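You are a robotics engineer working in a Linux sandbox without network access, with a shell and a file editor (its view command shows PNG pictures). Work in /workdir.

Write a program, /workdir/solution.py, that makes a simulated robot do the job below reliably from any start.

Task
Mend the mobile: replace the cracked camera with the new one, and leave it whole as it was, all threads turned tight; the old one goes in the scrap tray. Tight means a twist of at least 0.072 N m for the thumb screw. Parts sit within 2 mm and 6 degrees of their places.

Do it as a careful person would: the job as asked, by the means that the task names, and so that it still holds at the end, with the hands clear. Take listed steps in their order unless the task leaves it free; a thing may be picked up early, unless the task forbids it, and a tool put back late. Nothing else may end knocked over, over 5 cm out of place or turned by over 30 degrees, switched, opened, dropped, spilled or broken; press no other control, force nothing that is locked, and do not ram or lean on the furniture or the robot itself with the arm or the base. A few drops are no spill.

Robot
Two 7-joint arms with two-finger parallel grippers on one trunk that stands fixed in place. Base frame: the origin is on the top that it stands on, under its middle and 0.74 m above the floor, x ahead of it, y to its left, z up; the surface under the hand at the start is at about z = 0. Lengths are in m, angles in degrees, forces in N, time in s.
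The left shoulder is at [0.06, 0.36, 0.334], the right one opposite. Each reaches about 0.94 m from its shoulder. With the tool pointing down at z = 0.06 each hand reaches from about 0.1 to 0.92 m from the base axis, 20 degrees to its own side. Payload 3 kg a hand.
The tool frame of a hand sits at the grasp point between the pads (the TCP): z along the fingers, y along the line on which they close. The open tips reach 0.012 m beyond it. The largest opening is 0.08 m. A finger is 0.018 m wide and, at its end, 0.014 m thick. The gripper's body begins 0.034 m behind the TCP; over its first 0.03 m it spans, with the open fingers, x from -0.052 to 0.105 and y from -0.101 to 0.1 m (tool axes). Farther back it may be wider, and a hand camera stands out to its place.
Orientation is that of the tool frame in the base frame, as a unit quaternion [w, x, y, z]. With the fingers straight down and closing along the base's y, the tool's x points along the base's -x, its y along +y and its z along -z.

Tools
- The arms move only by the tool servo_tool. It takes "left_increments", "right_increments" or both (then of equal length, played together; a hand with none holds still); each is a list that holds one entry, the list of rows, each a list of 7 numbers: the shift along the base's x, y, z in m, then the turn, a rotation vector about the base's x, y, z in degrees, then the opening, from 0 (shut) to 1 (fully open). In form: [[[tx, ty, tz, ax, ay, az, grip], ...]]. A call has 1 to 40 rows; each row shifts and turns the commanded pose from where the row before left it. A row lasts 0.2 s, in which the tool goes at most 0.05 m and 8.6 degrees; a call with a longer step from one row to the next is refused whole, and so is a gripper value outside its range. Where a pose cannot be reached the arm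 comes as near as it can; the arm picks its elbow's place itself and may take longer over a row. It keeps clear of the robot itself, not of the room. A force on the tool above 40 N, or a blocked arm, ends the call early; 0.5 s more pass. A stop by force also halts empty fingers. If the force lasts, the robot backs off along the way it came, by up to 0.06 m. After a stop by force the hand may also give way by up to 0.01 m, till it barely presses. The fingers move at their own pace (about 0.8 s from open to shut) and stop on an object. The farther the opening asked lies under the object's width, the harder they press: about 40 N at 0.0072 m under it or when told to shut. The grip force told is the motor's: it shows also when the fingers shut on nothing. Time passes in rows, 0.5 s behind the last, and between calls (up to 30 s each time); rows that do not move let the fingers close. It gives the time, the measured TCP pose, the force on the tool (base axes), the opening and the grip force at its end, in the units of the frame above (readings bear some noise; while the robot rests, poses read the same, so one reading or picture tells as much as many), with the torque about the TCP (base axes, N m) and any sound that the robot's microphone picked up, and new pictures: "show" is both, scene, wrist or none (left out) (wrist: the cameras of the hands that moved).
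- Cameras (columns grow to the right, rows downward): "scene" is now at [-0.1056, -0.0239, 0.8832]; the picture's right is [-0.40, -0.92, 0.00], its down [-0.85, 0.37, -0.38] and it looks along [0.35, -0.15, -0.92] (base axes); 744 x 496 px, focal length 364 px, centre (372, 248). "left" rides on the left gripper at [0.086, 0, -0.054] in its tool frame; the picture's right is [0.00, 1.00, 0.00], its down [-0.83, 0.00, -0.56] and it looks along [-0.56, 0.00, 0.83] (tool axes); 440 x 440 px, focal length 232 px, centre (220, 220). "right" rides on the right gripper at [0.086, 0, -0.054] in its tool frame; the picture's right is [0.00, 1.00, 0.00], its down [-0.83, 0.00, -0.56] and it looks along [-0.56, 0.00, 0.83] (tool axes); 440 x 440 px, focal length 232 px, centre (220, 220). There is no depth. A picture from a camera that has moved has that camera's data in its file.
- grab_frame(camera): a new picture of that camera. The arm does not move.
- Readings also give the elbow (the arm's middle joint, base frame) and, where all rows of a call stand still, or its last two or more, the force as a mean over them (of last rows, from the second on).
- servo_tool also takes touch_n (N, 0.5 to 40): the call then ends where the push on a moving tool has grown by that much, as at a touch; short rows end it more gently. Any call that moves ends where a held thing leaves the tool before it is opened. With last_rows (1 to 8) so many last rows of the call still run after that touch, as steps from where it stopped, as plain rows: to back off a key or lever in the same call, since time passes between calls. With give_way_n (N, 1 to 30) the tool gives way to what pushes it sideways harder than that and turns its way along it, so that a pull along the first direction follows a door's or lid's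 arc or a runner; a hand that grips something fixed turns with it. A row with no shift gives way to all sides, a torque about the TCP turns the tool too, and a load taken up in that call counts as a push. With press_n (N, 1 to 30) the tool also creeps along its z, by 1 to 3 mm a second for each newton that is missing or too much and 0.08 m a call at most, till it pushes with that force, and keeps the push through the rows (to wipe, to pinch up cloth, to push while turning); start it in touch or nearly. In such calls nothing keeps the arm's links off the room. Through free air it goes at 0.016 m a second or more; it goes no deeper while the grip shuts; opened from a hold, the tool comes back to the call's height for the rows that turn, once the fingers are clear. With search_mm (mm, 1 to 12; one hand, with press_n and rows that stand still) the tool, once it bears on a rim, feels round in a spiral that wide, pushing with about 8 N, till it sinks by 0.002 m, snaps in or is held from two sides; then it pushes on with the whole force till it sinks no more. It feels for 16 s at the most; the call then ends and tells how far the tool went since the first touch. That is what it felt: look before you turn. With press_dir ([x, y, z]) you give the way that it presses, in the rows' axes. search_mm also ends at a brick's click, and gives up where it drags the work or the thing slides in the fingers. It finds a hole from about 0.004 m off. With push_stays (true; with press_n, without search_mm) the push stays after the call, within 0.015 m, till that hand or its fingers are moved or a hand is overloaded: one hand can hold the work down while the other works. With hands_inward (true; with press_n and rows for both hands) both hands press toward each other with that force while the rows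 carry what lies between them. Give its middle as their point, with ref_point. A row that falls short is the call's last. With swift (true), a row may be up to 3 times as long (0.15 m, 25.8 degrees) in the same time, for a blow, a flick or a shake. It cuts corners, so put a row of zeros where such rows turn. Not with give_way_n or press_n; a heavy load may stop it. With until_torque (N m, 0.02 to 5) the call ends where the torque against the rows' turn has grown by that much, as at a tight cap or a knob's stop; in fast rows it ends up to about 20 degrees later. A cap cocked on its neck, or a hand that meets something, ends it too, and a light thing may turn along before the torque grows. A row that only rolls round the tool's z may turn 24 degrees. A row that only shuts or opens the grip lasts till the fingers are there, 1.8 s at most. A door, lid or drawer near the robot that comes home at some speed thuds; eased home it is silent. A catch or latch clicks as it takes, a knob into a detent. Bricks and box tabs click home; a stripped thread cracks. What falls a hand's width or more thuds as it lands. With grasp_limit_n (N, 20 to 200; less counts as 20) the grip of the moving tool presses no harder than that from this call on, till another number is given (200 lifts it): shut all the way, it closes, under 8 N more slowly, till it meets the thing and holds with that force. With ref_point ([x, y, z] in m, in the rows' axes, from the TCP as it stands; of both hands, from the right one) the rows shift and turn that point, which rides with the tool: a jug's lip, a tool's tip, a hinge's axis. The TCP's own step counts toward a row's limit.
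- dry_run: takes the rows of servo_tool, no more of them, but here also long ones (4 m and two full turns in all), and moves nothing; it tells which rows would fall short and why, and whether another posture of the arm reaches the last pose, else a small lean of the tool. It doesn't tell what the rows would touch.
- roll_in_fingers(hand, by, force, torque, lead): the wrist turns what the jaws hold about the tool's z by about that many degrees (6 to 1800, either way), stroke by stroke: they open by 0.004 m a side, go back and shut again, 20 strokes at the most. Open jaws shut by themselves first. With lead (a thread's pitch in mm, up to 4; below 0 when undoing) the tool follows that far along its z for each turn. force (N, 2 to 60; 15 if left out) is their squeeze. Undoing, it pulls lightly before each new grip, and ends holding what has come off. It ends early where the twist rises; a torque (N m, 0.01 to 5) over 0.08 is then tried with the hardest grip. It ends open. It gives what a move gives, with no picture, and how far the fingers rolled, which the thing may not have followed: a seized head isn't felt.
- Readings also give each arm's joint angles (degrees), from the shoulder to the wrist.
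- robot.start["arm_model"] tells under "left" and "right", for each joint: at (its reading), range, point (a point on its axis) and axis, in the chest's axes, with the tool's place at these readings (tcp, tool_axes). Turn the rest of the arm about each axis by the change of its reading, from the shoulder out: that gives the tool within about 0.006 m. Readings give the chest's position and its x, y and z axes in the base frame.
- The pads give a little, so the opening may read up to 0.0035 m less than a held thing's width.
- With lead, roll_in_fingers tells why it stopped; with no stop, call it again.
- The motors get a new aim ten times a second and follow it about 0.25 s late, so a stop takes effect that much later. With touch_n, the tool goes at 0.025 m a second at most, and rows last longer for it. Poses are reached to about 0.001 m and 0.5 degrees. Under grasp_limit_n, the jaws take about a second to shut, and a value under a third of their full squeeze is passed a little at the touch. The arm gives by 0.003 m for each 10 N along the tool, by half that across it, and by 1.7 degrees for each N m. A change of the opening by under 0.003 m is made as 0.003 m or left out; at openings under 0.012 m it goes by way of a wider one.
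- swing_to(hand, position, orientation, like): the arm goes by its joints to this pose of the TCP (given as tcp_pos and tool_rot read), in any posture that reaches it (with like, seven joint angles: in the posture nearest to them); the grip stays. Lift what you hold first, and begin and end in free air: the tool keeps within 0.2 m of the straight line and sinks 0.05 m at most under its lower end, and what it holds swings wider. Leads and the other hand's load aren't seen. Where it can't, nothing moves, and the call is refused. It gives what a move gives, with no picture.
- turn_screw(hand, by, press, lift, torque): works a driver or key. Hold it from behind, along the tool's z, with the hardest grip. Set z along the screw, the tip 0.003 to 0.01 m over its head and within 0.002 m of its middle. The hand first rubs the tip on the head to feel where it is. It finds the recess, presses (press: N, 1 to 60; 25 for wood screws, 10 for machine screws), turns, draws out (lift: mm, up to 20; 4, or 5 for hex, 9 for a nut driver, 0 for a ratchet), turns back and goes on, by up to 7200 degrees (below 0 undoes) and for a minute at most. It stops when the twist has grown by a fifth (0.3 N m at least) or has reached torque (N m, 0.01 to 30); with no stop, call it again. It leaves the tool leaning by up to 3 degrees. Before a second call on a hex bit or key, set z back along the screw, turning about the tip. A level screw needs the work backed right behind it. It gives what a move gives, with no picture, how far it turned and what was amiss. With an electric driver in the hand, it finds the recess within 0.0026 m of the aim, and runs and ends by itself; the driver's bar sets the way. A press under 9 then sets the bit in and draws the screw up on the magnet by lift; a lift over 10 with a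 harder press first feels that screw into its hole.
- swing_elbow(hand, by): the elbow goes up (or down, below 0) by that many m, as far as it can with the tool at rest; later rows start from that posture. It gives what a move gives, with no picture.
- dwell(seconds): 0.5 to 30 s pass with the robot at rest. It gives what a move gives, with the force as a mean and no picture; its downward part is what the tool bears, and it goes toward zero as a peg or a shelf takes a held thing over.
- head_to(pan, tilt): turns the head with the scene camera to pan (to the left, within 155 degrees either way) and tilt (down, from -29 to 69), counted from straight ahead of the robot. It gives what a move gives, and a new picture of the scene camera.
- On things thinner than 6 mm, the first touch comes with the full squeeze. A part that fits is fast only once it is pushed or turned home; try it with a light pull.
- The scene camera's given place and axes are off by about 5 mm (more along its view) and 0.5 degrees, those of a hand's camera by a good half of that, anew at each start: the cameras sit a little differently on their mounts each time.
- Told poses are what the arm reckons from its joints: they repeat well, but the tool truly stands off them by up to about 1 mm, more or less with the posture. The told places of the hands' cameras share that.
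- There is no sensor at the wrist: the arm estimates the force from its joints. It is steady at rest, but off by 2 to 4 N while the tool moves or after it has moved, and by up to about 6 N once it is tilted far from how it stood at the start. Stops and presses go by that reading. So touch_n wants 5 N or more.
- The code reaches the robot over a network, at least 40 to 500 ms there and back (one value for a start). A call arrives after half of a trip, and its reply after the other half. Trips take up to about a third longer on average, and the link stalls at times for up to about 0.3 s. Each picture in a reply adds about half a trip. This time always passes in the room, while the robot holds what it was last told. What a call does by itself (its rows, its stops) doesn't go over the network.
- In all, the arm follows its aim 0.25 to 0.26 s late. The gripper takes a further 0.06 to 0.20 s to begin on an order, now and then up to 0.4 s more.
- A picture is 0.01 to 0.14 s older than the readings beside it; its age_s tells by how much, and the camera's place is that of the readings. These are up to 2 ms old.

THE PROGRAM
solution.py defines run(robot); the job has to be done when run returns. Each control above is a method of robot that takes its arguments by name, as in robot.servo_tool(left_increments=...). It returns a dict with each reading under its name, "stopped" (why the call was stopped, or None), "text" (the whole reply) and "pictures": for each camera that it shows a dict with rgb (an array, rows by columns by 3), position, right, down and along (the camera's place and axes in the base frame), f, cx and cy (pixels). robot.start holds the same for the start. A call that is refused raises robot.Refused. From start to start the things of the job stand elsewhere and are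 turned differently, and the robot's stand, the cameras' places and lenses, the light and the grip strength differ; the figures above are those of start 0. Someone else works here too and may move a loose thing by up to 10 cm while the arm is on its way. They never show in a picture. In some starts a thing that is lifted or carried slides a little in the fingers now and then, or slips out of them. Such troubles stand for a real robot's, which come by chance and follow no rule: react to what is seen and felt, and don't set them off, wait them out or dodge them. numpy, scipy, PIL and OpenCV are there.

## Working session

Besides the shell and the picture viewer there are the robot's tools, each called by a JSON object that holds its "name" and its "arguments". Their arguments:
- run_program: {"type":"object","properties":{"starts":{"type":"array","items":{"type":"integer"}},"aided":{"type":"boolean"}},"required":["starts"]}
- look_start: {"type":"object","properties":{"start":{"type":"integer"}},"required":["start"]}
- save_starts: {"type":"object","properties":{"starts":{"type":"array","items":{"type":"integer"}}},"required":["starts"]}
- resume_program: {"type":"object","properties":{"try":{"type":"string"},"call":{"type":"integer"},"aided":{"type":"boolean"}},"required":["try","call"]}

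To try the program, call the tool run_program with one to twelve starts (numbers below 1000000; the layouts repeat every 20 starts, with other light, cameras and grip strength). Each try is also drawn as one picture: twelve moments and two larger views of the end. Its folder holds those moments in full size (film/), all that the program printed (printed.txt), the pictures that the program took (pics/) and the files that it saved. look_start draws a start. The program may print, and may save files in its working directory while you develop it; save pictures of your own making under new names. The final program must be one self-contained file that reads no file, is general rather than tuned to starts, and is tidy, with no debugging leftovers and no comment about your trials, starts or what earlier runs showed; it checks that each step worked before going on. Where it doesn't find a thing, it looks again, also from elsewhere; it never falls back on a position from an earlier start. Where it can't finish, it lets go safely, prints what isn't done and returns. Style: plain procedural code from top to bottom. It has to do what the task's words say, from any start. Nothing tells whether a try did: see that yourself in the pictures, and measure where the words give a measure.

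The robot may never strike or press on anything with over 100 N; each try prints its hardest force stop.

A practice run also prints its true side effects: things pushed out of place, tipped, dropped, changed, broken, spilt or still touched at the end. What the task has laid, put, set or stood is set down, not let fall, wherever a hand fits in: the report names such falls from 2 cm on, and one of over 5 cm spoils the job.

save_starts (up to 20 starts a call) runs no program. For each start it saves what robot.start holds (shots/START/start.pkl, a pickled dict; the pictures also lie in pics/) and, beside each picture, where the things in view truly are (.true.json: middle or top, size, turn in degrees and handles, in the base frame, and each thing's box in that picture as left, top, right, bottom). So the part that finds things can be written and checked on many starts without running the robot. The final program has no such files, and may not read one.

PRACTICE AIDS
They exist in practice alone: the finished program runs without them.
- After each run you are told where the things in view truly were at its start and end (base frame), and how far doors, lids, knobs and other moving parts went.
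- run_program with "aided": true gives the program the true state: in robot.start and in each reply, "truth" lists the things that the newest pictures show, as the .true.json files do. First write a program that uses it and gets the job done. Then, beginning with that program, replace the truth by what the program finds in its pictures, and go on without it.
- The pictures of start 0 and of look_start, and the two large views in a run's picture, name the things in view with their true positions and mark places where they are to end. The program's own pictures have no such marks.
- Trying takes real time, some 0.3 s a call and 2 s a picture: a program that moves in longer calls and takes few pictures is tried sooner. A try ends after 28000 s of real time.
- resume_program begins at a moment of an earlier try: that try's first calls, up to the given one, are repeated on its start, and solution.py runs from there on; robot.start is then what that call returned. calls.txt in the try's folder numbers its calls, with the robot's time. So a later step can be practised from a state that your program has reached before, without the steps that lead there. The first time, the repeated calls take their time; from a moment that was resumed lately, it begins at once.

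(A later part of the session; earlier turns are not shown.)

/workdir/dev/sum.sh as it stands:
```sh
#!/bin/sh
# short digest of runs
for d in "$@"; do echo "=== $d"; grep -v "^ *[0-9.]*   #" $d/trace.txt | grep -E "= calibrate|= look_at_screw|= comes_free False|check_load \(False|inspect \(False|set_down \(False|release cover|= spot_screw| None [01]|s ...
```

{"name": "run_program", "arguments": {"starts": [59,43,49,48,47,50], "aided": true}}

```text
start 59: the program ran to its end; ended at 652 s after 272 calls; force stops 0; side effects: none; picture: runs/048_start59/film.png
truly, at the start (base frame, m): new camera middle [0.224, 0.124, 0.013], turned 28.0 degrees; yellow back cover middle [0.295, 0.03, 0.023], turned -90.0 degrees; scrap top [0.255, -0.204, 0.01], turned -71.0 degrees; rugged mobile leaflet middle [0.575, 0.03, 0.133], turned -90.0 degrees; teal work mat middle [0.31, 0.03, 0.008], turned -90.0 degrees; rugged mobile middle [0.295, 0.03, 0.018], turned -90.0 degrees; scrap tray middle [0.255, -0.204, 0.017], turned -71.0 degrees
truly, at the end (base frame, m): yellow back cover middle [0.295, 0.03, 0.023], turned -91.0 degrees; thumb screw middle [0.294, -0.026, 0.032], turned 37.0 degrees; cracked camera middle [0.255, -0.205, 0.017], turned -132.0 degrees; scrap top [0.255, -0.204, 0.01], turned -71.0 degrees
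The mobile is mended.

start 43: the program ran to its end; ended at 590 s after 288 calls; force stops 0; side effects: none; picture: runs/048_start43/film.png
truly, at the start (base frame, m): new camera middle [0.294, -0.124, 0.013], turned 69.0 degrees; yellow back cover middle [0.345, -0.02, 0.023], turned -90.0 degrees; scrap top [0.216, -0.203, 0.01], turned 13.0 degrees; rugged mobile leaflet middle [0.64, -0.024, 0.133], turned -90.0 degrees; teal work mat middle [0.36, -0.02, 0.008], turned -90.0 degrees; rugged mobile middle [0.345, -0.02, 0.018], turned -90.0 degrees
truly, at the end (base frame, m): thick phone battery middle [0.346, -0.002, 0.021], turned -91.0 degrees; new camera middle [0.345, -0.053, 0.022], turned 89.0 degrees; yellow back cover middle [0.345, -0.02, 0.023], turned -91.0 degrees; thumb screw middle [0.344, -0.075, 0.032], turned 87.0 degrees; cracked camera middle [0.216, -0.205, 0.017], turned -107.0 degrees; scrap top [0.216, -0.203, 0.01], turned 13.0 degrees
The mobile is mended.

start 49: the program ran to its end; ended at 608 s after 268 calls; force stops 0; side effects: none; picture: runs/048_start49/film.png
truly, at the start (base frame, m): new camera middle [0.211, 0.045, 0.013], turned -114.0 degrees; yellow back cover middle [0.295, -0.02, 0.023], turned -90.0 degrees; scrap top [0.258, -0.246, 0.01], turned 33.0 degrees; rugged mobile leaflet middle [0.578, 0.007, 0.133], turned -90.0 degrees; teal work mat middle [0.31, -0.02, 0.008], turned -90.0 degrees; rugged mobile middle [0.295, -0.02, 0.018], turned -90.0 degrees
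truly, at the end (base frame, m): thick phone battery middle [0.296, -0.002, 0.021], turned -91.0 degrees; new camera middle [0.295, -0.053, 0.022], turned -91.0 degrees; yellow back cover middle [0.295, -0.02, 0.023], turned -91.0 degrees; thumb screw middle [0.294, -0.076, 0.032], turned 95.0 degrees; cracked camera middle [0.258, -0.246, 0.017], turned -103.0 degrees; scrap top [0.258, -0.246, 0.01], turned 33.0 degrees
The mobile is mended.

start 48: the program ran to its end; ended at 622 s after 275 calls; force stops 0; side effects: none; picture: runs/048_start48/film.png
truly, at the start (base frame, m): new camera middle [0.304, -0.187, 0.013], turned -146.0 degrees; yellow back cover middle [0.345, 0.03, 0.023], turned -90.0 degrees; thumb screw middle [0.345, 0.086, 0.032], turned -90.0 degrees; thumb screw middle [0.345, -0.025, 0.032], turned -90.0 degrees; scrap top [0.425, -0.19, 0.01], turned -90.0 degrees; rugged mobile leaflet middle [0.632, 0.037, 0.133], turned -91.0 degrees; scrap tray middle [0.425, -0.19, 0.017], turned -90.0 degrees; teal work mat middle [0.36, 0.03, 0.008], turned -90.0 degrees; rugged mobile middle [0.345, 0.03, 0.018], turned -90.0 degrees
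truly, at the end (base frame, m): thick phone battery middle [0.346, 0.048, 0.021], turned -91.0 degrees; new camera middle [0.345, -0.004, 0.022], turned -91.0 degrees; yellow back cover middle [0.345, 0.029, 0.023], turned -91.0 degrees; thumb screw middle [0.346, 0.085, 0.032], turned 94.0 degrees; thumb screw middle [0.344, -0.026, 0.032], turned 111.0 degrees; cracked camera middle [0.425, -0.191, 0.017], turned -31.0 degrees; scrap top [0.425, -0.19, 0.01], turned -90.0 degrees
The mobile is mended.

start 47: the program ran to its end; ended at 620 s after 297 calls; force stops 0; side effects: none; picture: runs/048_start47/film.png
truly, at the start (base frame, m): new camera middle [0.192, -0.084, 0.013], turned -132.0 degrees; yellow back cover middle [0.295, -0.02, 0.023], turned -90.0 degrees; thumb screw middle [0.295, 0.036, 0.032], turned -90.0 degrees; thumb screw middle [0.295, -0.075, 0.032], turned -90.0 degrees; scrap top [0.165, -0.209, 0.01], turned 30.0 degrees; rugged mobile leaflet middle [0.578, -0.037, 0.133], turned -91.0 degrees
truly, at the end (base frame, m): thick phone battery middle [0.296, -0.002, 0.021], turned -91.0 degrees; new camera middle [0.295, -0.053, 0.022], turned -91.0 degrees; yellow back cover middle [0.295, -0.02, 0.023], turned -91.0 degrees; thumb screw middle [0.296, 0.036, 0.032], turned 100.0 degrees; thumb screw middle [0.294, -0.075, 0.032], turned 98.0 degrees; cracked camera middle [0.165, -0.21, 0.017], turned -120.0 degrees; scrap top [0.165, -0.209, 0.01], turned 30.0 degrees
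The mobile is mended.

start 50: the program ran to its end; ended at 617 s after 270 calls; force stops 0; side effects: none; picture: runs/048_start50/film.png
truly, at the start (base frame, m): new camera middle [0.254, -0.102, 0.013], turned -179.0 degrees; yellow back cover middle [0.295, 0.03, 0.023], turned -90.0 degrees; thumb screw middle [0.295, 0.086, 0.032], turned -90.0 degrees; thumb screw middle [0.295, -0.025, 0.032], turned -90.0 degrees; scrap top [0.23, -0.195, 0.01], turned 170.0 degrees; rugged mobile leaflet middle [0.575, 0.03, 0.133], turned -90.0 degrees; scrap tray middle [0.23, -0.195, 0.017], turned 170.0 degrees; rugged mobile middle [0.295, 0.03, 0.018], turned -90.0 degrees; teal work mat middle [0.31, 0.03, 0.008], turned -90.0 degrees
truly, at the end (base frame, m): thick phone battery middle [0.296, 0.048, 0.021], turned -91.0 degrees; new camera middle [0.295, -0.003, 0.022], turned 179.0 degrees; yellow back cover middle [0.295, 0.03, 0.023], turned -91.0 degrees; thumb screw middle [0.296, 0.086, 0.032], turned 113.0 degrees; thumb screw middle [0.294, -0.025, 0.032], turned 108.0 degrees; cracked camera middle [0.23, -0.195, 0.017], turned -116.0 degrees; scrap top [0.23, -0.195, 0.01], turned 170.0 degrees
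The mobile is mended.
```

```bash
cd /workdir && dev/sum.sh runs/048_* | grep -v "= calibrate\|free_spot" | grep -v "look_at_screw ('12"
```

```text
=== runs/048_start43
  63.9 = look_at_screw ('8.3', [([0.345, 0.036], 0.041, -90.0, 0), ([0.345, -0.075], 0.041, -90.0, 0)])
 132.4 = look_at_screw ('8.7', [([0.344, 0.036], 0.045, 86.0, 0), ([0.345, -0.075], 0.041, -89.0, 0)])
 235.5 = release cover at [343.8 150.5 23.0 | -89.5 0.1 0.0]
 386.7 = release cover at [343.4 -19.5 39.9 | -90.0 -0.1 -0.0]
 404.6 = look_at_screw ('13.1', [([0.344, 0.036], 0.045, 85.0, 0), ([0.345, -0.075], 0.045, 87.0, 0)])
 407.8 = look_at_screw ('13.0', [([0.344, 0.036], 0.045, 85.0, 0), ([0.345, -0.075], 0.045, 87.0, 0)])
 497.2 = look_at_screw ('8.5', [([0.346, 0.036], 0.045, 84.0, 0), ([0.344, -0.075], 0.041, 87.0, 0)])
 583.8 = look_at_screw ('8.1', [([0.346, 0.036], 0.041, 84.0, 0), ([0.344, -0.075], 0.041, 87.0, 0)])
 492.8   #262 tighten<do_up_screws r [0.3436, -0.0749, 0.0452] w 0.024 F [1.7, 0.0, 0.9]  !! the twist at the wrist rose to the torque asked for >> fingers rolled: 238.0 strokes: 4
 576.1   #281 tighten<do_up_screws r [0.344, 0.0355, 0.0451] w 0.0242 F [1.6, 0.7, -0.8]  !! the twist at the wrist rose to the torque asked for >> fingers rolled: 85.0 strokes: 3
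=== runs/048_start47
  63.0 = look_at_screw ('8.7', [([0.295, 0.036], 0.041, -90.0, 0), ([0.295, -0.075], 0.041, -90.0, 0)])
 131.8 = look_at_screw ('8.5', [([0.296, 0.036], 0.045, 107.0, 0), ([0.296, -0.075], 0.041, -90.0, 0)])
 224.8 = check_load (False, '[0.4 -0.2 0.5 | 180.0 0.2 0.0]')
 224.8 = set_down (False, '[296.1 150.5 23.0 | -89.9 0.0 0.0]')
 271.8 = release cover at [296.0 168.7 23.2 | -90.0 0.0 0.0]
 411.3 = release cover at [295.7 -19.3 40.8 | -89.6 0.1 0.1]
 514.7 = look_at_screw ('8.8', [([0.296, 0.035], 0.045, 107.0, 0), ([0.294, -0.076], 0.041, 98.0, 0)])
 519.1 = look_at_screw ('13.3', [([0.296, 0.035], 0.045, 107.0, 0), ([0.294, -0.076], 0.041, 98.0, 0)])
 614.7 = look_at_screw ('9.0', [([0.296, 0.036], 0.041, 100.0, 0), ([0.294, -0.075], 0.041, 98.0, 0)])
 506.8   #270 tighten<do_up_screws r [0.2958, -0.0761, 0.045] w 0.0241 F [1.0, 0.6, 0.9]  !! the twist at the wrist rose to the torque asked for >> fingers rolled: 64.0 strokes: 3
 608.4   #290 tighten<do_up_screws r [0.2957, 0.0359, 0.0454] w 0.0234 F [1.7, -0.8, -0.3]  !! the twist at the wrist rose to the torque asked for >> fingers rolled: 314.0 strokes: 4
=== runs/048_start48
  64.4 = look_at_screw ('8.6', [([0.345, 0.086], 0.041, -90.0, 0), ([0.345, -0.025], 0.041, -90.0, 0)])
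 132.7 = look_at_screw ('8.5', [([0.345, 0.085], 0.045, 97.0, 0), ([0.346, -0.026], 0.041, -90.0, 0)])
 234.8 = release cover at [345.1 199.5 23.2 | -89.6 0.1 0.2]
 380.4 = release cover at [344.4 29.8 39.9 | -90.2 0.2 -0.0]
 492.8 = look_at_screw ('8.4', [([0.346, 0.086], 0.045, 96.0, 0), ([0.344, -0.025], 0.041, 111.0, 0)])
 616.2 = look_at_screw ('8.4', [([0.346, 0.085], 0.041, 94.0, 0), ([0.344, -0.026], 0.041, 111.0, 0)])
 484.8   #248 tighten<do_up_screws r [0.3449, -0.0253, 0.0456] w 0.0241 F [-0.2, -0.6, 2.8]  !! the twist at the wrist rose to the torque asked for >> fingers rolled: 64.0 strokes: 4
 610.2   #268 tighten<do_up_screws r [0.3459, 0.0851, 0.0448] w 0.0241 F [0.5, 0.2, 1.5]  !! the twist at the wrist rose to the torque asked for >> fingers rolled: 437.0 strokes: 8
=== runs/048_start49
  66.7 = look_at_screw ('8.5', [([0.295, 0.036], 0.041, -90.0, 0), ([0.295, -0.075], 0.041, -90.0, 0)])
 137.1 = look_at_screw ('8.5', [([0.295, 0.036], 0.045, 109.0, 0), ([0.295, -0.075], 0.041, -89.0, 0)])
 244.5 = release cover at [294.8 150.3 23.0 | -89.5 -0.0 0.1]
 389.9 = release cover at [294.3 -20.0 40.1 | -89.9 0.3 -0.3]
 504.1 = look_at_screw ('8.5', [([0.296, 0.035], 0.045, 108.0, 0), ([0.294, -0.076], 0.041, 95.0, 0)])
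 601.8 = look_at_screw ('8.3', [([0.296, 0.035], 0.041, 103.0, 0), ([0.294, -0.076], 0.041, 95.0, 0)])
 495.5   #241 tighten<do_up_screws r [0.2944, -0.0757, 0.0452] w 0.024 F [0.2, 0.9, -0.1]  !! the twist at the wrist rose to the torque asked for >> fingers rolled: 64.0 strokes: 4
 593.2   #261 tighten<do_up_screws r [0.295, 0.0353, 0.045] w 0.024 F [1.2, 1.4, -0.1]  !! the twist at the wrist rose to the torque asked for >> fingers rolled: 64.0 strokes: 4
=== runs/048_start50
  68.8 = look_at_screw ('8.7', [([0.295, 0.086], 0.041, -90.0, 0), ([0.295, -0.025], 0.041, -90.0, 0)])
 141.2 = look_at_screw ('8.3', [([0.295, 0.086], 0.045, 113.0, 0), ([0.296, -0.025], 0.041, -90.0, 0)])
 251.7 = release cover at [295.3 200.8 22.9 | -89.5 -0.0 0.0]
 402.9 = release cover at [295.9 30.4 40.3 | -90.1 0.1 -0.1]
 419.0 = look_at_screw ('13.1', [([0.296, 0.086], 0.045, 115.0, 0), ([0.294, -0.025], 0.045, 109.0, 0)])
 514.5 = look_at_screw ('8.4', [([0.296, 0.085], 0.045, 115.0, 0), ([0.294, -0.026], 0.041, 108.0, 0)])
 518.5 = look_at_screw ('13.0', [([0.296, 0.085], 0.045, 115.0, 0), ([0.294, -0.026], 0.041, 108.0, 0)])
 610.6 = look_at_screw ('9.0', [([0.296, 0.086], 0.041, 113.0, 0), ([0.294, -0.025], 0.041, 108.0, 0)])
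 505.1   #243 tighten<do_up_screws r [0.2943, -0.0257, 0.0457] w 0.0233 F [0.1, 1.5, -1.2]  !! the twist at the wrist rose to the torque asked for >> fingers rolled: 102.0 strokes: 3
 601.7   #263 tighten<do_up_screws r [0.2952, 0.0858, 0.046] w 0.024 F [-1.2, 2.0, 0.0]  !! the twist at the wrist rose to the torque asked for >> fingers rolled: 64.0 strokes: 4
=== runs/048_start59
  62.0 = look_at_screw ('8.6', [([0.295, 0.086], 0.041, -90.0, 0), ([0.295, -0.025], 0.041, -90.0, 0)])
 130.2 = look_at_screw ('8.6', [([0.294, 0.085], 0.045, 99.0, 0), ([0.295, -0.026], 0.041, -89.0, 0)])
 232.9 = release cover at [304.9 204.6 23.1 | -89.9 0.0 0.0]
 367.3 = release cover at [294.7 30.1 40.5 | -89.2 -0.1 0.3]
 381.3 = look_at_screw ('13.0', [([0.294, 0.085], 0.045, 99.0, 0), ([0.296, -0.026], 0.045, 103.0, 0)])
 388.2 = look_at_screw ('13.1', [([0.294, 0.085], 0.045, 99.0, 0), ([0.296, -0.026], 0.045, 103.0, 0)])
 528.6 = look_at_screw ('8.2', [([0.296, 0.085], 0.045, 97.0, 0), ([0.294, -0.025], 0.041, 37.0, 0)])
 647.0 = look_at_screw ('8.3', [([0.296, 0.085], 0.041, 93.0, 0), ([0.294, -0.026], 0.041, 37.0, 0)])
 519.7   #245 tighten<do_up_screws r [0.2943, -0.0253, 0.0447] w 0.024 F [0.4, 1.5, 0.1]  !! the twist at the wrist rose to the torque asked for >> fingers rolled: 373.0 strokes: 10
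 640.0   #265 tighten<do_up_screws r [0.2956, 0.0851, 0.0446] w 0.024 F [-0.6, 1.2, -1.2]  !! the twist at the wrist rose to the torque asked for >> fingers rolled: 254.0 strokes: 8
```

```bash
cd /workdir && grep -h ">>" runs/04[278]_*/trace.txt | sed 's/.*>>//' | sed 's/[-0-9.]\+/N/g' | cut -c1-150 | sort | uniq -c | sort -rn | head -20; grep -v "^ *[0-9.]*   #" runs/048_start47/trace.txt | awk '$1>205 && $1<285' | cut -c1-180; grep "^ *[0-9.]*   #" runs/048_start47/trace.txt | awk '$1>215 && $1<230' | cut -c1-250
```

```text
     22  fingers rolled: N strokes: N
 207.3 v14 spot seek<locate_cover<take_off_cover cover [295.8 -19.4 31.9 | -89.3 -0.1 0.1] 0.97 true [([0.295, -0.02], 0.032, -89.0, 0)]
 211.6 v15 find_near inspect<locate_cover<take_off_cover cover [295.8 -19.6 32.2 | -89.3 -0.1 -0.0] 0.95 true [([0.295, -0.02], 0.032, -89.0, 0)]
 211.6 = inspect (True, None, 0.017, '[295.8 -19.6 32.2 | -89.3 -0.1 -0.0]')
 220.8 v16 find_near check_load<take<take_off_cover cover [296.1 -19.7 56.9 | -89.4 0.0 0.0] 0.91 true [([0.295, -0.02], 0.057, -89.0, 0)]
 220.8 = check_load (True, '[0.4 -0.2 0.5 | 180.0 0.2 0.0]')
 224.8 = check_load (False, '[0.4 -0.2 0.5 | 180.0 0.2 0.0]')
 224.8 = set_down (False, '[296.1 150.5 23.0 | -89.9 0.0 0.0]')
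 227.4 v17 spot seek<locate_cover<take_off_cover cover [294.8 23.2 35.4 | -89.5 -8.2 0.0] 0.97 true [([0.295, 0.021], 0.045, -90.0, 8)]
 232.0 v18 find_near inspect<locate_cover<take_off_cover cover [294.7 22.8 35.5 | -89.4 -8.1 -0.0] 0.94 true [([0.295, 0.021], 0.045, -90.0, 8)]
 232.0 = inspect (True, None, 0.017, '[294.7 22.8 35.5 | -89.4 -8.1 -0.0]')
 239.3 = free_spot [296.1 168.5 23.0 | -89.9 0.0 0.0]
 244.0 v20 spot seek<locate_cover<take_off_cover cover [294.8 23.1 35.4 | -89.5 -8.2 0.1] 0.99 true [([0.295, 0.021], 0.045, -90.0, 8)]
 248.7 v21 find_near inspect<locate_cover<take_off_cover cover [295.0 23.0 35.6 | -89.5 -8.2 -0.0] 0.94 true [([0.295, 0.021], 0.045, -90.0, 8)]
 248.7 = inspect (True, None, 0.017, '[295.0 23.0 35.6 | -89.5 -8.2 -0.0]')
 258.3 v22 find_near check_load<take<take_off_cover cover [296.2 23.0 66.3 | -89.5 -8.2 -0.0] 0.92 true [([0.296, 0.021], 0.076, -90.0, 8)]
 258.3 = check_load (True, '[0.0 -0.1 1.0 | -179.5 0.0 0.2]')
 264.1 v23 find_near check_load<carry<set_down cover [295.5 168.6 57.2 | -89.7 0.3 -0.1] 0.84 true [([0.295, 0.168], 0.058, -90.0, 0)]
 264.1 = check_load (True, '[0.0 -0.2 1.0 | -179.6 0.1 0.3]')
 271.8 = release cover at [296.0 168.7 23.2 | -90.0 0.0 0.0]
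 274.4 = set_down (True, '[296.1 168.5 23.0 | -89.9 0.0 0.0]')
 277.3 v24 spot seek<locate_cover<take_off_cover cover [296.1 168.7 23.5 | -90.0 -0.1 0.0] 0.99 true [([0.296, 0.168], 0.023, -90.0, 0)]
 281.7 v25 find_near inspect<locate_cover<take_off_cover cover [296.0 168.6 23.1 | -90.0 -0.0 0.1] 0.99 true [([0.296, 0.168], 0.023, -90.0, 0)]
 281.7 = inspect (True, None, 0.017, '[296.0 168.6 23.1 | -90.0 -0.0 0.1]')
 215.4   #93 move<take<take_off_cover r [0.2961, -0.0199, 0.0316] w 0.0801 F [1.8, 0.6, 1.6] J [56, 20, 0, 151, 0, 9, -36] 
 217.0   #94 set_grip<take<take_off_cover r [0.296, -0.0199, 0.0316] w 0.0574 F [1.9, 0.7, 1.7] J [56, 20, 0, 151, 0, 9, -36] 
 218.6   #95 move<take<take_off_cover r [0.2958, -0.0203, 0.0565] w 0.0574 F [1.3, 0.7, -1.1] J [56, 14, 0, 152, 0, 13, -35] 
 223.7   #99 move<carry<set_down r [0.2953, 0.0629, 0.0563] w 0.0301 F [1.2, -0.3, 1.1] J [60, 21, 1, 139, -1, 20, -29] !! stopped in row 5 (right hand): the held thing left the tool; the commanded pose is now the measured one
 226.3   #101 move<reach<travel r [0.2952, 0.0631, 0.13] w 0.0798 F [0.7, -0.8, 0.3] J [56, 10, 5, 141, -2, 29, -43] 
```

View /workdir/runs/048_start59/film.png

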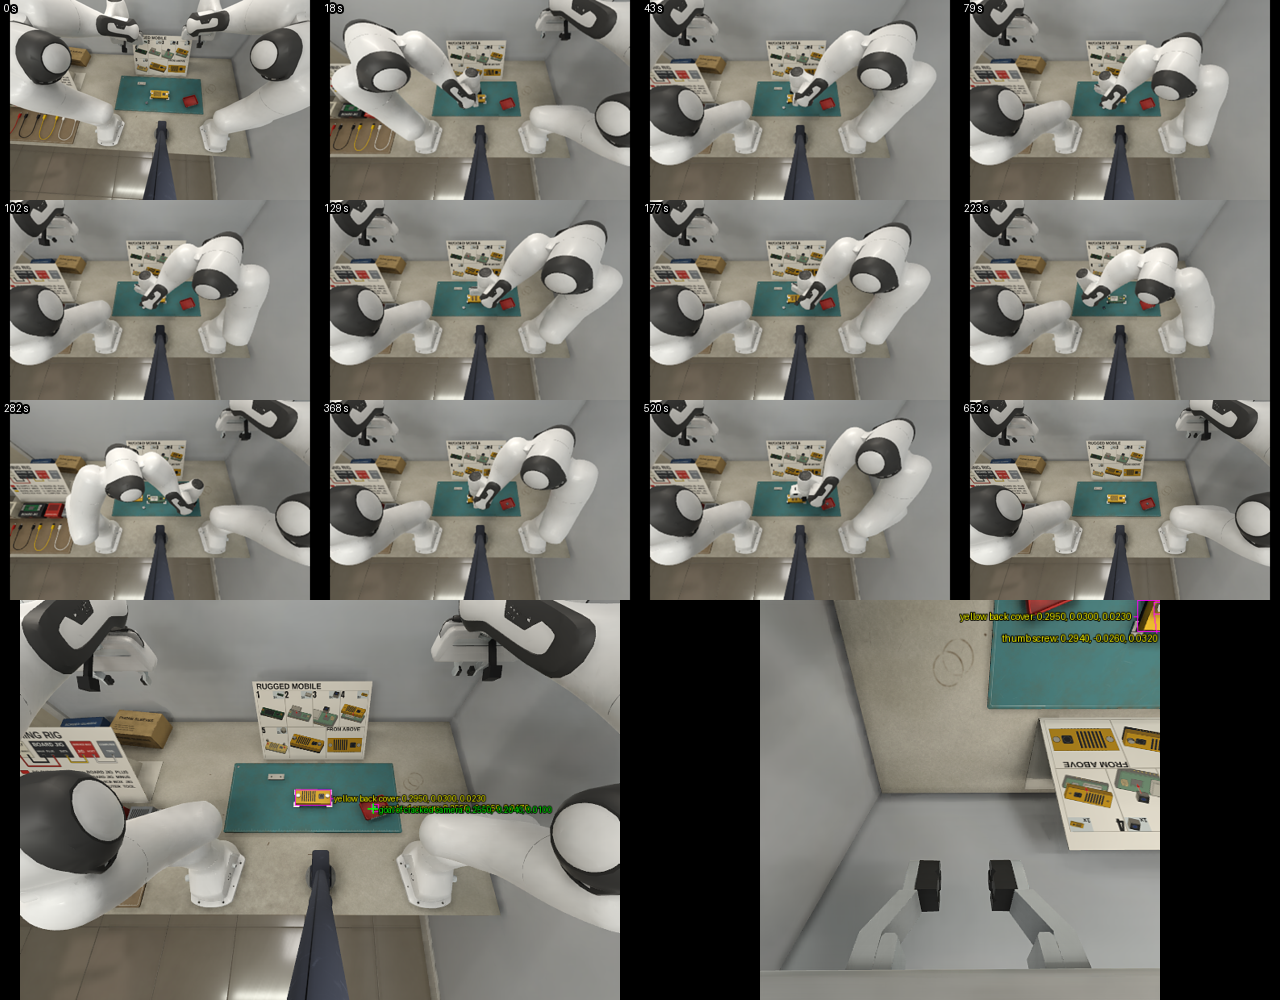

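```bash
cd /workdir && cat build.sh && ./build.sh final && wc -l solution.py && awk 'length>120' solution.py | wc -l && sed -n 1,420p solution.py
```

```text
#!/bin/sh
cd /workdir
cat src/a_see.py src/b_move.py src/c_job.py > src/final.py
if [ "$1" = final ]; then cp src/final.py solution.py; else cat src/final.py src/hook.py $2 > solution.py; fi
python3 -m py_compile solution.py && wc -l solution.py
1239 solution.py
1239 solution.py
0
"""Mends the mobile: swaps its cracked camera for the new one and screws it shut again.

Poses are 4 x 4 matrices in the base frame. A thing's pose lies in the middle of its top, with x
along its length. A hand's pose lies at the TCP, with z up the fingers, y along the line on which
they close and the camera on the side of -x.
"""
import cv2
import numpy as np
from scipy.ndimage import map_coordinates
from scipy.optimize import least_squares
from scipy.spatial.transform import Rotation

# Heights and sizes in m. Places on the mobile count from the middle of the closed cover's top.
MAT_Z, TRAY_FLOOR_Z, TRAY_RIM_Z, COVER_Z = 0.006, 0.010, 0.028, 0.032
SCREW_X, HEAD_HEIGHT, SCREW_LENGTH, THREAD_LENGTH, PITCH = 0.0555, 0.009, 0.017, 0.004, 0.0007
HOLES = [[-SCREW_X, 0, 0], [SCREW_X, 0, 0]]
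POCKET_X, POCKET_Z, BATTERY_X, BATTERY_Z = 0.033, -0.004, -0.018, -0.005
CARRY_Z = 0.040     # underside of a carried thing
HANGING_Z = 0.008   # lift of the cover at which its screws hang just clear of their threads
TRAVEL_Z = 0.075    # TCP of an empty hand on its way
SEARCH_Z = 0.13     # TCP of a hand that looks for a thing
SWING_Z = 0.22      # TCP where an arm swings in or out
TWIST = 0.12        # N m to which a thumb screw is turned; it is tight from 0.072 on
TRIES = 5

FINGER_TIP, FINGER_WIDTH = 0.012, 0.018
TCP_IN_CAMERA = np.array([0.0, 0.0404, 0.0939])
TOOL_TO_HAND = np.diag([-1.0, 1.0, -1.0])
HAND_OUTLINE = [(x, side * y, 0.034) for x, y in ((0.052, 0.02), (0.03, 0.1), (-0.03, 0.1), (-0.125, 0.04))
                for side in (-1, 1)]
ROBOT_COLUMNS = [((0.01, 0.0), 0.06), ((0.06, 0.36), 0.1), ((0.06, -0.36), 0.1)]


class Unfinished(Exception):
    """The job cannot go on."""


# ---------------------------------------------------------------- geometry

def frame(x=0.0, y=0.0, z=0.0, yaw=0.0, pitch=0.0, roll=0.0):
    pose = np.eye(4)
    pose[:3, :3] = Rotation.from_euler('ZYX', [yaw, pitch, roll], degrees=True).as_matrix()
    pose[:3, 3] = x, y, z
    return pose


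def placed(pose, points):
    return np.asarray(points) @ pose[:3, :3].T + pose[:3, 3]


def yaw_of(pose):
    return np.degrees(np.arctan2(pose[1, 0], pose[0, 0]))


def tilt_of(pose):
    return np.degrees(np.arccos(min(1.0, pose[2, 2])))


def level(pose, z):
    """The same place and heading, upright at the height z."""
    return frame(pose[0, 3], pose[1, 3], z, yaw_of(pose))


def raised(pose, by):
    return frame(z=by) @ pose


def wrapped(angle):
    return (angle + 180) % 360 - 180


def apart(a, b):
    """The distance of two poses, seen from above."""
    return np.linalg.norm(a[:2, 3] - b[:2, 3])


def close_to(a, b, distance, angle):
    turn = Rotation.from_matrix(a[:3, :3].T @ b[:3, :3])
    return np.linalg.norm(a[:3, 3] - b[:3, 3]) <= distance and np.degrees(turn.magnitude()) <= angle


def halfway(start, goal):
    step = np.linalg.inv(start) @ goal
    step[:3, :3] = Rotation.from_rotvec(Rotation.from_matrix(step[:3, :3]).as_rotvec() / 2).as_matrix()
    step[:3, 3] /= 2
    return start @ step


def turned_like(pose, model, period):
    """Of the poses that a symmetry makes alike, the one that heads most nearly as the model does."""
    return pose @ frame(yaw=period * round((yaw_of(model) - yaw_of(pose)) / period))


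# ---------------------------------------------------------------- things
# A thing is known by its edge points (x, y, z, and the way to the brighter side in x and y), the
# colour channel that shows them, the share of them that has to be seen, the turn after which it
# looks the same, and the ways it can lie. A camera is also known by the face that it turns up.

def box_edges(x, half_x, half_y, z=0.0, step=0.003, corner=0.001, bright=1):
    rows = []
    for side in (-1, 1):
        for t in np.linspace(corner - half_y, half_y - corner, round(2 * half_y / step)):
            rows.append([x + side * half_x, t, z, -side * bright, 0])
        for t in np.linspace(corner - half_x, half_x - corner, round(2 * half_x / step)):
            rows.append([x + t, side * half_y, z, 0, -side * bright])
    return np.array(rows)


def disc_edges(radius, count):
    angles = np.arange(count) * 2 * np.pi / count
    outward = np.c_[np.cos(angles), np.sin(angles)]
    return np.c_[radius * outward, np.zeros(count), -outward]


def cylinder(radius, low, high, step=0.0004):
    """Points on a cylinder round the z axis, with their normals."""
    rows = []
    for angle in np.arange(0, 2 * np.pi, step / radius):
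        x, y = np.cos(angle), np.sin(angle)
        rows += [[radius * x, radius * y, z, x, y, 0] for z in np.arange(low, high, step)]
        rows += [[r * x, r * y, z, 0, 0, up] for r in np.arange(0, radius, step) for z, up in ((low, -1), (high, 1))]
    return np.array(rows)


RED, GREEN, BLUE, WHITE = range(4)
FLAT, ANY_WAY = ('x', 'y', 'yaw'), ('x', 'y', 'z', 'yaw', 'pitch', 'roll')
COVER = dict(
    name='cover', channel=RED, share=0.62, period=360, free=ANY_WAY,
    width=0.058, height=0.017, opening=1.0, grip_z=-0.001, hover=0.05,
    edges=np.vstack([box_edges(0, 0.066, 0.029, step=0.004, corner=0.003),
                     box_edges(POCKET_X, 0.011, 0.011, corner=0.004, bright=-1)]
                    + [box_edges(0.008 * k - 0.04, 0.002, 0.022, step=0.006, corner=0.002, bright=-1)
                       for k in range(7)]))
POSTS = dict(
    name='screw posts', channel=RED,
    edges=np.vstack([box_edges(side * SCREW_X, 0.0052, 0.0052, z=-0.003, step=0.0012) for side in (-1, 1)]))
OPEN_MOBILE = dict(
    name='open mobile', channel=RED, share=0.52, period=360, free=FLAT,
    edges=np.vstack([POSTS['edges'], box_edges(BATTERY_X, 0.027, 0.019, z=BATTERY_Z, step=0.004, corner=0.002)]))
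NEW_CAMERA = dict(
    name='new camera', face='lens', channel=WHITE, share=0.5, period=90, free=ANY_WAY,
    width=0.018, height=0.013, opening=0.36, grip_z=0.0035, hover=0.035,
    edges=np.vstack([box_edges(0, 0.0089, 0.0089, z=-0.0008, step=0.0025, corner=0.002),
                     box_edges(0, 0.00785, 0.00785, step=0.0025, corner=0.0015, bright=-1)]))
OLD_CAMERA = dict(NEW_CAMERA, name='cracked camera', face='cracks', share=0.62)
GLASS = box_edges(0, 0.0073, 0.0073, step=0.0015, corner=0.0015, bright=-1)
ON_ITS_SIDE = dict(face='metal', share=0.85, period=180, height=0.018, edges=box_edges(0, 0.0065, 0.009, step=0.0015))
UPSIDE_DOWN = dict(face='metal', share=0.85, edges=box_edges(0, 0.009, 0.009, step=0.0015))
SCREW = dict(
    name='thumb screw', channel=BLUE, period=1, free=('y', 'z'),
    width=0.015, opening=0.3, hover=0.035, edges=disc_edges(0.0073, 32))
SCREW_SURFACE = np.vstack([cylinder(0.0074, -0.0045, 0.0045), cylinder(0.0015, -0.0125, -0.0045)])
# A loose screw rests on its tip and rim, on its rim, or on its head. Its x points the way of its tip.
LOOSE_SCREWS = [dict(SCREW, opening=0.36, pitch=pitch, height=height, grip_z=0.0135 - height, period=period)
                for pitch, height, period in ((-52, 0.0174, 360), (-90, 0.015, 360), (-180, HEAD_HEIGHT, 10))]
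TRAY = dict(name='scrap tray', length=0.100, width=0.074)


# ---------------------------------------------------------------- seeing

def make_view(picture, tcp=None, mount=np.zeros(6)):
    """A picture in linear light with its share of white, and its camera. Mount corrects the camera's told pose."""
    axes = np.array([picture['right'], picture['down'], picture['along']]).T
    eye = np.array(picture['position']) if tcp is None else tcp - axes @ TCP_IN_CAMERA
    rgb = (np.asarray(picture['rgb'], np.float32) / 255) ** 2.2
    return dict(rgb=np.dstack([rgb, rgb.min(-1)]), axes=axes, eye=eye, mount=mount,
                f=picture['f'], centre=np.array([picture['cx'], picture['cy']]) - 0.5)


def project(view, points):
    eye = view['eye'] + view['axes'] @ view['mount'][:3]
    ahead = (points - eye) @ view['axes'] @ Rotation.from_rotvec(view['mount'][3:]).as_matrix()
    return view['centre'] + view['f'] * ahead[..., :2] / np.maximum(ahead[..., 2:], 1e-3)


def from_above(view, image, plane, cells, size):
    """The image as laid on a plane, in a square grid round its origin: values, points, what is in view."""
    x, y = np.meshgrid(*[size * np.arange(-cells, cells + 1)] * 2)
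    points = placed(plane, np.dstack([x, y, np.zeros_like(x)]))
    pixels = np.clip(project(view, points), -9, 9999).astype(np.float32)
    inside = ((pixels > 0) & (pixels < np.array(image.shape[1::-1]) - 1)).all(-1)
    return cv2.remap(image, pixels, None, cv2.INTER_LINEAR, borderMode=cv2.BORDER_REPLICATE), points, inside


def scan(view, thing, plane, reach, turn=180, size=0.001, count=1):
    """The best matches of a thing on a plane, within reach of its origin and turn of its x axis."""
    edges = thing['edges']
    radius = int(np.hypot(edges[:, 0], edges[:, 1]).max() / size) + 2
    cells = int(reach / size)
    image = np.log(view['rgb'][..., thing['channel']] + 0.005) / 2
    flat, _, inside = from_above(view, image, plane @ frame(z=edges[:, 2].mean()), cells + radius, size)
    flat = cv2.GaussianBlur(flat, (0, 0), 0.8)
    rise_x, rise_y = cv2.Sobel(flat, cv2.CV_32F, 1, 0) / 8, cv2.Sobel(flat, cv2.CV_32F, 0, 1) / 8
    weight = (inside / (np.hypot(rise_x, rise_y) + 0.04) / len(edges)).astype(np.float32)
    rise_x, rise_y = rise_x * weight, rise_y * weight
    span = 2 * cells + 1
    best, best_yaw = np.full((span, span), -1, np.float32), np.zeros((span, span))
    step = np.degrees(1.5 / radius)
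    steps = int(min(turn, thing['period'] / 2) / step + 0.5)
    for yaw in step * np.arange(-steps, steps + 1):
        turned = frame(yaw=yaw)[:2, :2].T
        score = np.zeros_like(best)
        for (i, j), (a, b) in zip(np.round(edges[:, :2] @ turned / size).astype(int) + radius,
                                  np.float32(edges[:, 3:] @ turned)):
            score += a * rise_x[j:j + span, i:i + span] + b * rise_y[j:j + span, i:i + span]
        best_yaw[score > best] = yaw
        best = np.maximum(best, score)
    matches = []
    for _ in range(count):
        j, i = np.unravel_index(best.argmax(), best.shape)
        matches.append((float(best[j, i]), plane @ frame((i - cells) * size, (j - cells) * size, 0, best_yaw[j, i])))
        cv2.circle(best, (int(i), int(j)), radius // 2, -1, -1)
    return matches


def find_edges(view, thing, pose, reach):
    """Where a thing's edges show within reach pixels of where the pose puts them: points, pixels, normals."""
    image, edges = view['rgb'][..., thing['channel']], thing['edges']
    brighter = 1e-4 * np.c_[edges[:, 3:], np.zeros(len(edges))]
    pixels = project(view, placed(pose, edges[:, :3]))
    across = project(view, placed(pose, edges[:, :3] + brighter)) - pixels
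    along = project(view, placed(pose, edges[:, :3] + np.cross([0, 0, 1], brighter))) - pixels
    along /= np.linalg.norm(along, axis=1, keepdims=True) + 1e-12
    normals = along[:, ::-1] * [1, -1]
    normals *= np.sign((normals * across).sum(1, keepdims=True))
    offsets = np.arange(-reach - 1, reach + 1.01, 0.5)
    samples = (pixels[:, None, None] + offsets[:, None, None] * normals[:, None, None]
               + np.array([[-0.8], [0], [0.8]]) * along[:, None, None])
    profile = map_coordinates(image, [samples[..., 1], samples[..., 0]], order=1, mode='nearest').mean(2)
    rise = (profile[:, 3:-1] + profile[:, 4:] - profile[:, :-4] - profile[:, 1:-3]) / 2
    before, here, after, offsets = rise[:, :-2], rise[:, 1:-1], rise[:, 2:], offsets[3:-3]
    peaks = (here >= before) & (here > after) & (here > 0.002 + 0.1 * profile[:, 3:-3])
    chosen = np.argmax(peaks * np.sqrt(abs(here)) * np.exp(-0.5 * (offsets / reach) ** 2), axis=1)
    at = np.arange(len(edges)), chosen
    shifts = offsets[chosen] + 0.25 * (before - after)[at] / np.minimum((before - 2 * here + after)[at], -1e-9)
    seen = peaks[at] & ((pixels > 2) & (pixels < np.array(image.shape[::-1]) - 3)).all(1)
    return edges[seen, :3], (pixels + shifts[:, None] * normals)[seen], normals[seen]


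def misfit(view, pose, found):
    points, pixels, normals = found
    return ((project(view, placed(pose, points)) - pixels) * normals).sum(1)


def fit(view, thing, pose, free):
    """Moves a pose till the thing's edges lie on the picture's. Returns it and the share of edges that do."""
    units = np.array([0.001 if len(name) == 1 else 1.0 for name in free])

    def moved(change):
        return pose @ frame(**dict(zip(free, change * units)))

    for reach in (4, 3, 2, 1.5):
        found = find_edges(view, thing, pose, reach)
        pose = moved(least_squares(lambda change: np.r_[misfit(view, moved(change), found), 0.05 * change],
                                   np.zeros(len(free)), loss='cauchy', f_scale=reach / 4).x)
    return pose, (abs(misfit(view, pose, found)) < 0.8).sum() / len(thing['edges'])


def sketches(thing):
    """What to scan for: the thing itself, and a camera's dark glass alone, which also shows on a bright ground."""
    return [thing, dict(thing, edges=GLASS)] if thing.get('face') in ('lens', 'cracks') else [thing]


def best_first(matches):
    return [pose for _, pose in sorted(matches, key=lambda scored: -scored[0])]


def match(view, thing, guesses, share=None):
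    """The thing's pose if the picture shows it near one of these poses, else None."""
    fits = [fit(view, thing, pose, thing['free']) for sketch in sketches(thing)
            for pose in best_first(scan(view, sketch, guess, 0.015, 8)[0] for guess in guesses)[:4]]
    for pose, seen in sorted(fits, key=lambda result: -result[1]):
        if seen >= (share or thing['share']) and shows_face(view, thing, pose):
            return pose
    return None


def round_about(pose):
    """Guesses for a thing that may lie higher, lower or more aslant than this."""
    leans = [(0, 0)] + [lean for side in (-1, 1) for lean in ((7 * side, 0), (14 * side, 0), (0, 18 * side))]
    return [pose @ frame(z=z, pitch=pitch, roll=roll) for z in (0, -0.007, 0.007) for pitch, roll in leans]


def is_yellow(rgb):
    return (rgb[..., RED] > 4 * rgb[..., BLUE] + 0.02) & (rgb[..., GREEN] > 0.3 * rgb[..., RED])


def is_red(rgb):
    return rgb[..., RED] > 4 * np.maximum(rgb[..., GREEN], rgb[..., BLUE]) + 0.005


def is_teal(rgb):
    return np.minimum(rgb[..., GREEN], rgb[..., BLUE]) > 1.35 * rgb[..., RED] + 0.002


def patches(view, has_colour, plane, least_area):
    """Patches of a colour on a plane, the nearest to its origin first: pose, length and width of each."""
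    size = 0.002
    rgb, points, inside = from_above(view, view['rgb'], plane, 220, size)
    mask = cv2.morphologyEx(np.uint8(inside & has_colour(rgb)), cv2.MORPH_CLOSE, np.ones((5, 5), np.uint8))
    count, labels, stats, _ = cv2.connectedComponentsWithStats(mask)
    found = []
    for label in range(1, count):
        if stats[label, cv2.CC_STAT_AREA] * size ** 2 >= least_area:
            (x, y), (a, b), yaw = cv2.minAreaRect(np.float32(1000 * points[labels == label][:, :2]))
            pose = frame(x / 1000, y / 1000, plane[2, 3], yaw + 90 * (b > a))
            found.append((pose, max(a, b) / 1000, min(a, b) / 1000))
    return sorted(found, key=lambda patch: apart(patch[0], plane))


def spot(view, thing, around):
    """The pose of a thing anywhere in a picture, or None."""
    if thing is TRAY:
        for pose, length, width in patches(view, is_red, level(around, 0.024), 0.003):
            if -0.008 < length - TRAY['length'] < 0.03 and -0.008 < width - TRAY['width'] < 0.03:
                return level(pose, TRAY_FLOOR_Z)
    elif thing is COVER:
        for pose, _, _ in patches(view, is_yellow, level(around, 0.028), 0.002)[:3]:
            pose = match(view, COVER, round_about(pose) + round_about(pose @ frame(yaw=180)), share=0.75)
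            if pose is not None and 0.01 < pose[2, 3] < 0.055 and tilt_of(pose) < 35:
                return pose
    else:
        planes = [level(around, MAT_Z + thing['height'] + z) for z in (0, 0.012)]
        reach = 0.08 if thing['face'] == 'metal' else 0.16
        for sketch in sketches(thing):
            for pose in best_first(start for plane in planes for start in scan(view, sketch, plane, reach, count=8)):
                pose, seen = fit(view, thing, fit(view, thing, pose, FLAT + ('z',))[0], ANY_WAY)
                if seen >= thing['share'] and shows_face(view, thing, pose) and 0 < pose[2, 3] < 0.052:
                    return pose
    return None


def shine(view, middle, cells, size):
    """How a screw looks on the level plane through the middle of its head: its upward faces shine."""
    points, normals = SCREW_SURFACE[:, :3] @ middle[:3, :3].T, SCREW_SURFACE[:, 3:] @ middle[:3, :3].T
    ray = view['eye'] - middle[:3, 3]
    front = np.flatnonzero(normals @ ray > 0)
    front = front[np.argsort(points[front] @ ray)]
    i, j = np.round((points[front, :2] - points[front, 2:] * ray[:2] / ray[2]) / size).astype(int).clip(-cells, cells).T
    image = np.zeros((2 * cells + 1, 2 * cells + 1), np.float32)
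    image[j + cells, i + cells] = np.clip(2 * normals[front, 2], 0, 1)
    return cv2.GaussianBlur(image, (0, 0), 1)


def glints(view, plane, count):
    """The places on a plane where a small thing is much whiter than what lies round it."""
    flat, points, inside = from_above(view, np.uint8(255 * np.sqrt(view['rgb'][..., WHITE])), plane, 55, 0.002)
    white = np.float32(flat > 1.3 * cv2.medianBlur(flat, 21) + 8)
    contrast = inside * (cv2.GaussianBlur(white, (0, 0), 1.5) - cv2.GaussianBlur(white, (0, 0), 5))
    for _ in range(count):
        j, i = np.unravel_index(contrast.argmax(), contrast.shape)
        if contrast[j, i] > 0.2:
            yield points[j, i]
        cv2.circle(contrast, (int(i), int(j)), 6, -1, -1)


def spot_screw(views, around, other):
    """A loose screw that all these views show on the mat or on the closed cover, as it lies, and its pose; or None."""
    size, cells, slack = 0.0005, 28, 20
    images = [np.sqrt(view['rgb'][..., WHITE]) for view in views]
    best, found = 0.78, None
    for floor in (MAT_Z, COVER_Z):
        for x, y, _ in glints(views[0], level(around, floor + 0.011), 12):
            for screw in LOOSE_SCREWS:
                plane = frame(x, y, floor + screw['height'] / 2)
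                flats = [from_above(view, image, plane, cells + slack, size)[0] for view, image in zip(views, images)]
                for yaw in range(0, screw['period'], 10):
                    looks = [shine(view, plane @ frame(yaw=yaw, pitch=screw['pitch']), cells, size) for view in views]
                    scores = [cv2.matchTemplate(*pair, cv2.TM_CCOEFF_NORMED) for pair in zip(flats, looks)]
                    _, score, _, at = cv2.minMaxLoc(np.mean(scores, axis=0))
                    pose = plane @ frame(*size * (np.array(at) - slack), screw['height'] / 2, yaw)
                    if score > best and apart(pose, other) > 0.01:
                        best, found = score, (screw, pose)
    return found


def colours(view, pose, points):
    x, y = project(view, placed(pose, points)).T
    return np.array([map_coordinates(image, [y, x], order=1) for image in view['rgb'].transpose(2, 0, 1)]).T


def shows_tray(view, tray, hand):
    """Whether the tray's rim is still there, on the side where the fingers do not hide it."""
    top, rim = level(tray, TRAY_RIM_Z), box_edges(0, TRAY['length'] / 2, TRAY['width'] / 2, corner=0.012)
    rim = rim[placed(np.linalg.inv(hand) @ top, rim[:, :3])[:, 0] < -0.01]
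    inward = np.c_[rim[:, 3:], np.zeros(len(rim))]
    return (is_red(colours(view, top, rim[:, :3] + 0.009 * inward)).mean() > 0.8
            and is_red(colours(view, top, rim[:, :3] - 0.014 * inward)).mean() < 0.2)


def shows_face(view, thing, pose):
    """Whether a camera's face there is the right one: a blue lens, white cracks that meet on it, or bare metal."""
    if 'face' not in thing:
        return True
    if thing['face'] == 'metal':
        outline = thing['edges'][:, :3]
        inside = colours(view, pose, np.vstack([0.2 * outline, 0.5 * outline, 0.8 * outline]))[:, WHITE]
        outside = colours(view, pose, 1.3 * outline)[:, WHITE]
        return inside.min() > max(0.1, 0.45 * inside.max(), 1.3 * np.percentile(outside, 75))
    ring = disc_edges(0.001, 24)[:, :3]
    glass = colours(view, pose, np.vstack([5.2 * ring, 6 * ring]))
    lens = colours(view, pose, np.vstack([ring, 1.8 * ring, 2.6 * ring]))
    brighter = lens.mean(0) - glass.mean(0)
    if thing['face'] == 'lens':
        return (brighter[BLUE] > max(2.2 * brighter[GREEN], 0.2 * glass[:, BLUE].mean() + 0.01)
                and np.percentile(lens[:, BLUE], 10) > 0.7 * np.percentile(glass[:, BLUE], 90))
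    return brighter[WHITE] > max(0.5 * brighter[GREEN], 0.6 * glass[:, WHITE].mean() + 0.01)


def calibrate(views, cover):
    """The camera's mount and the cover's pose that agree with all these views of the closed cover, or None."""
    found = []
    for view in views:
        pose = match(view, COVER, [raised(cover, z) for z in (-0.006, 0, 0.006)], share=0.75)
        if pose is None:
            return None
        found.append(find_edges(view, COVER, pose, 1.5))

    def unpacked(values):
        return (np.r_[values[:3] / 1000, np.radians(values[3:6])],
```

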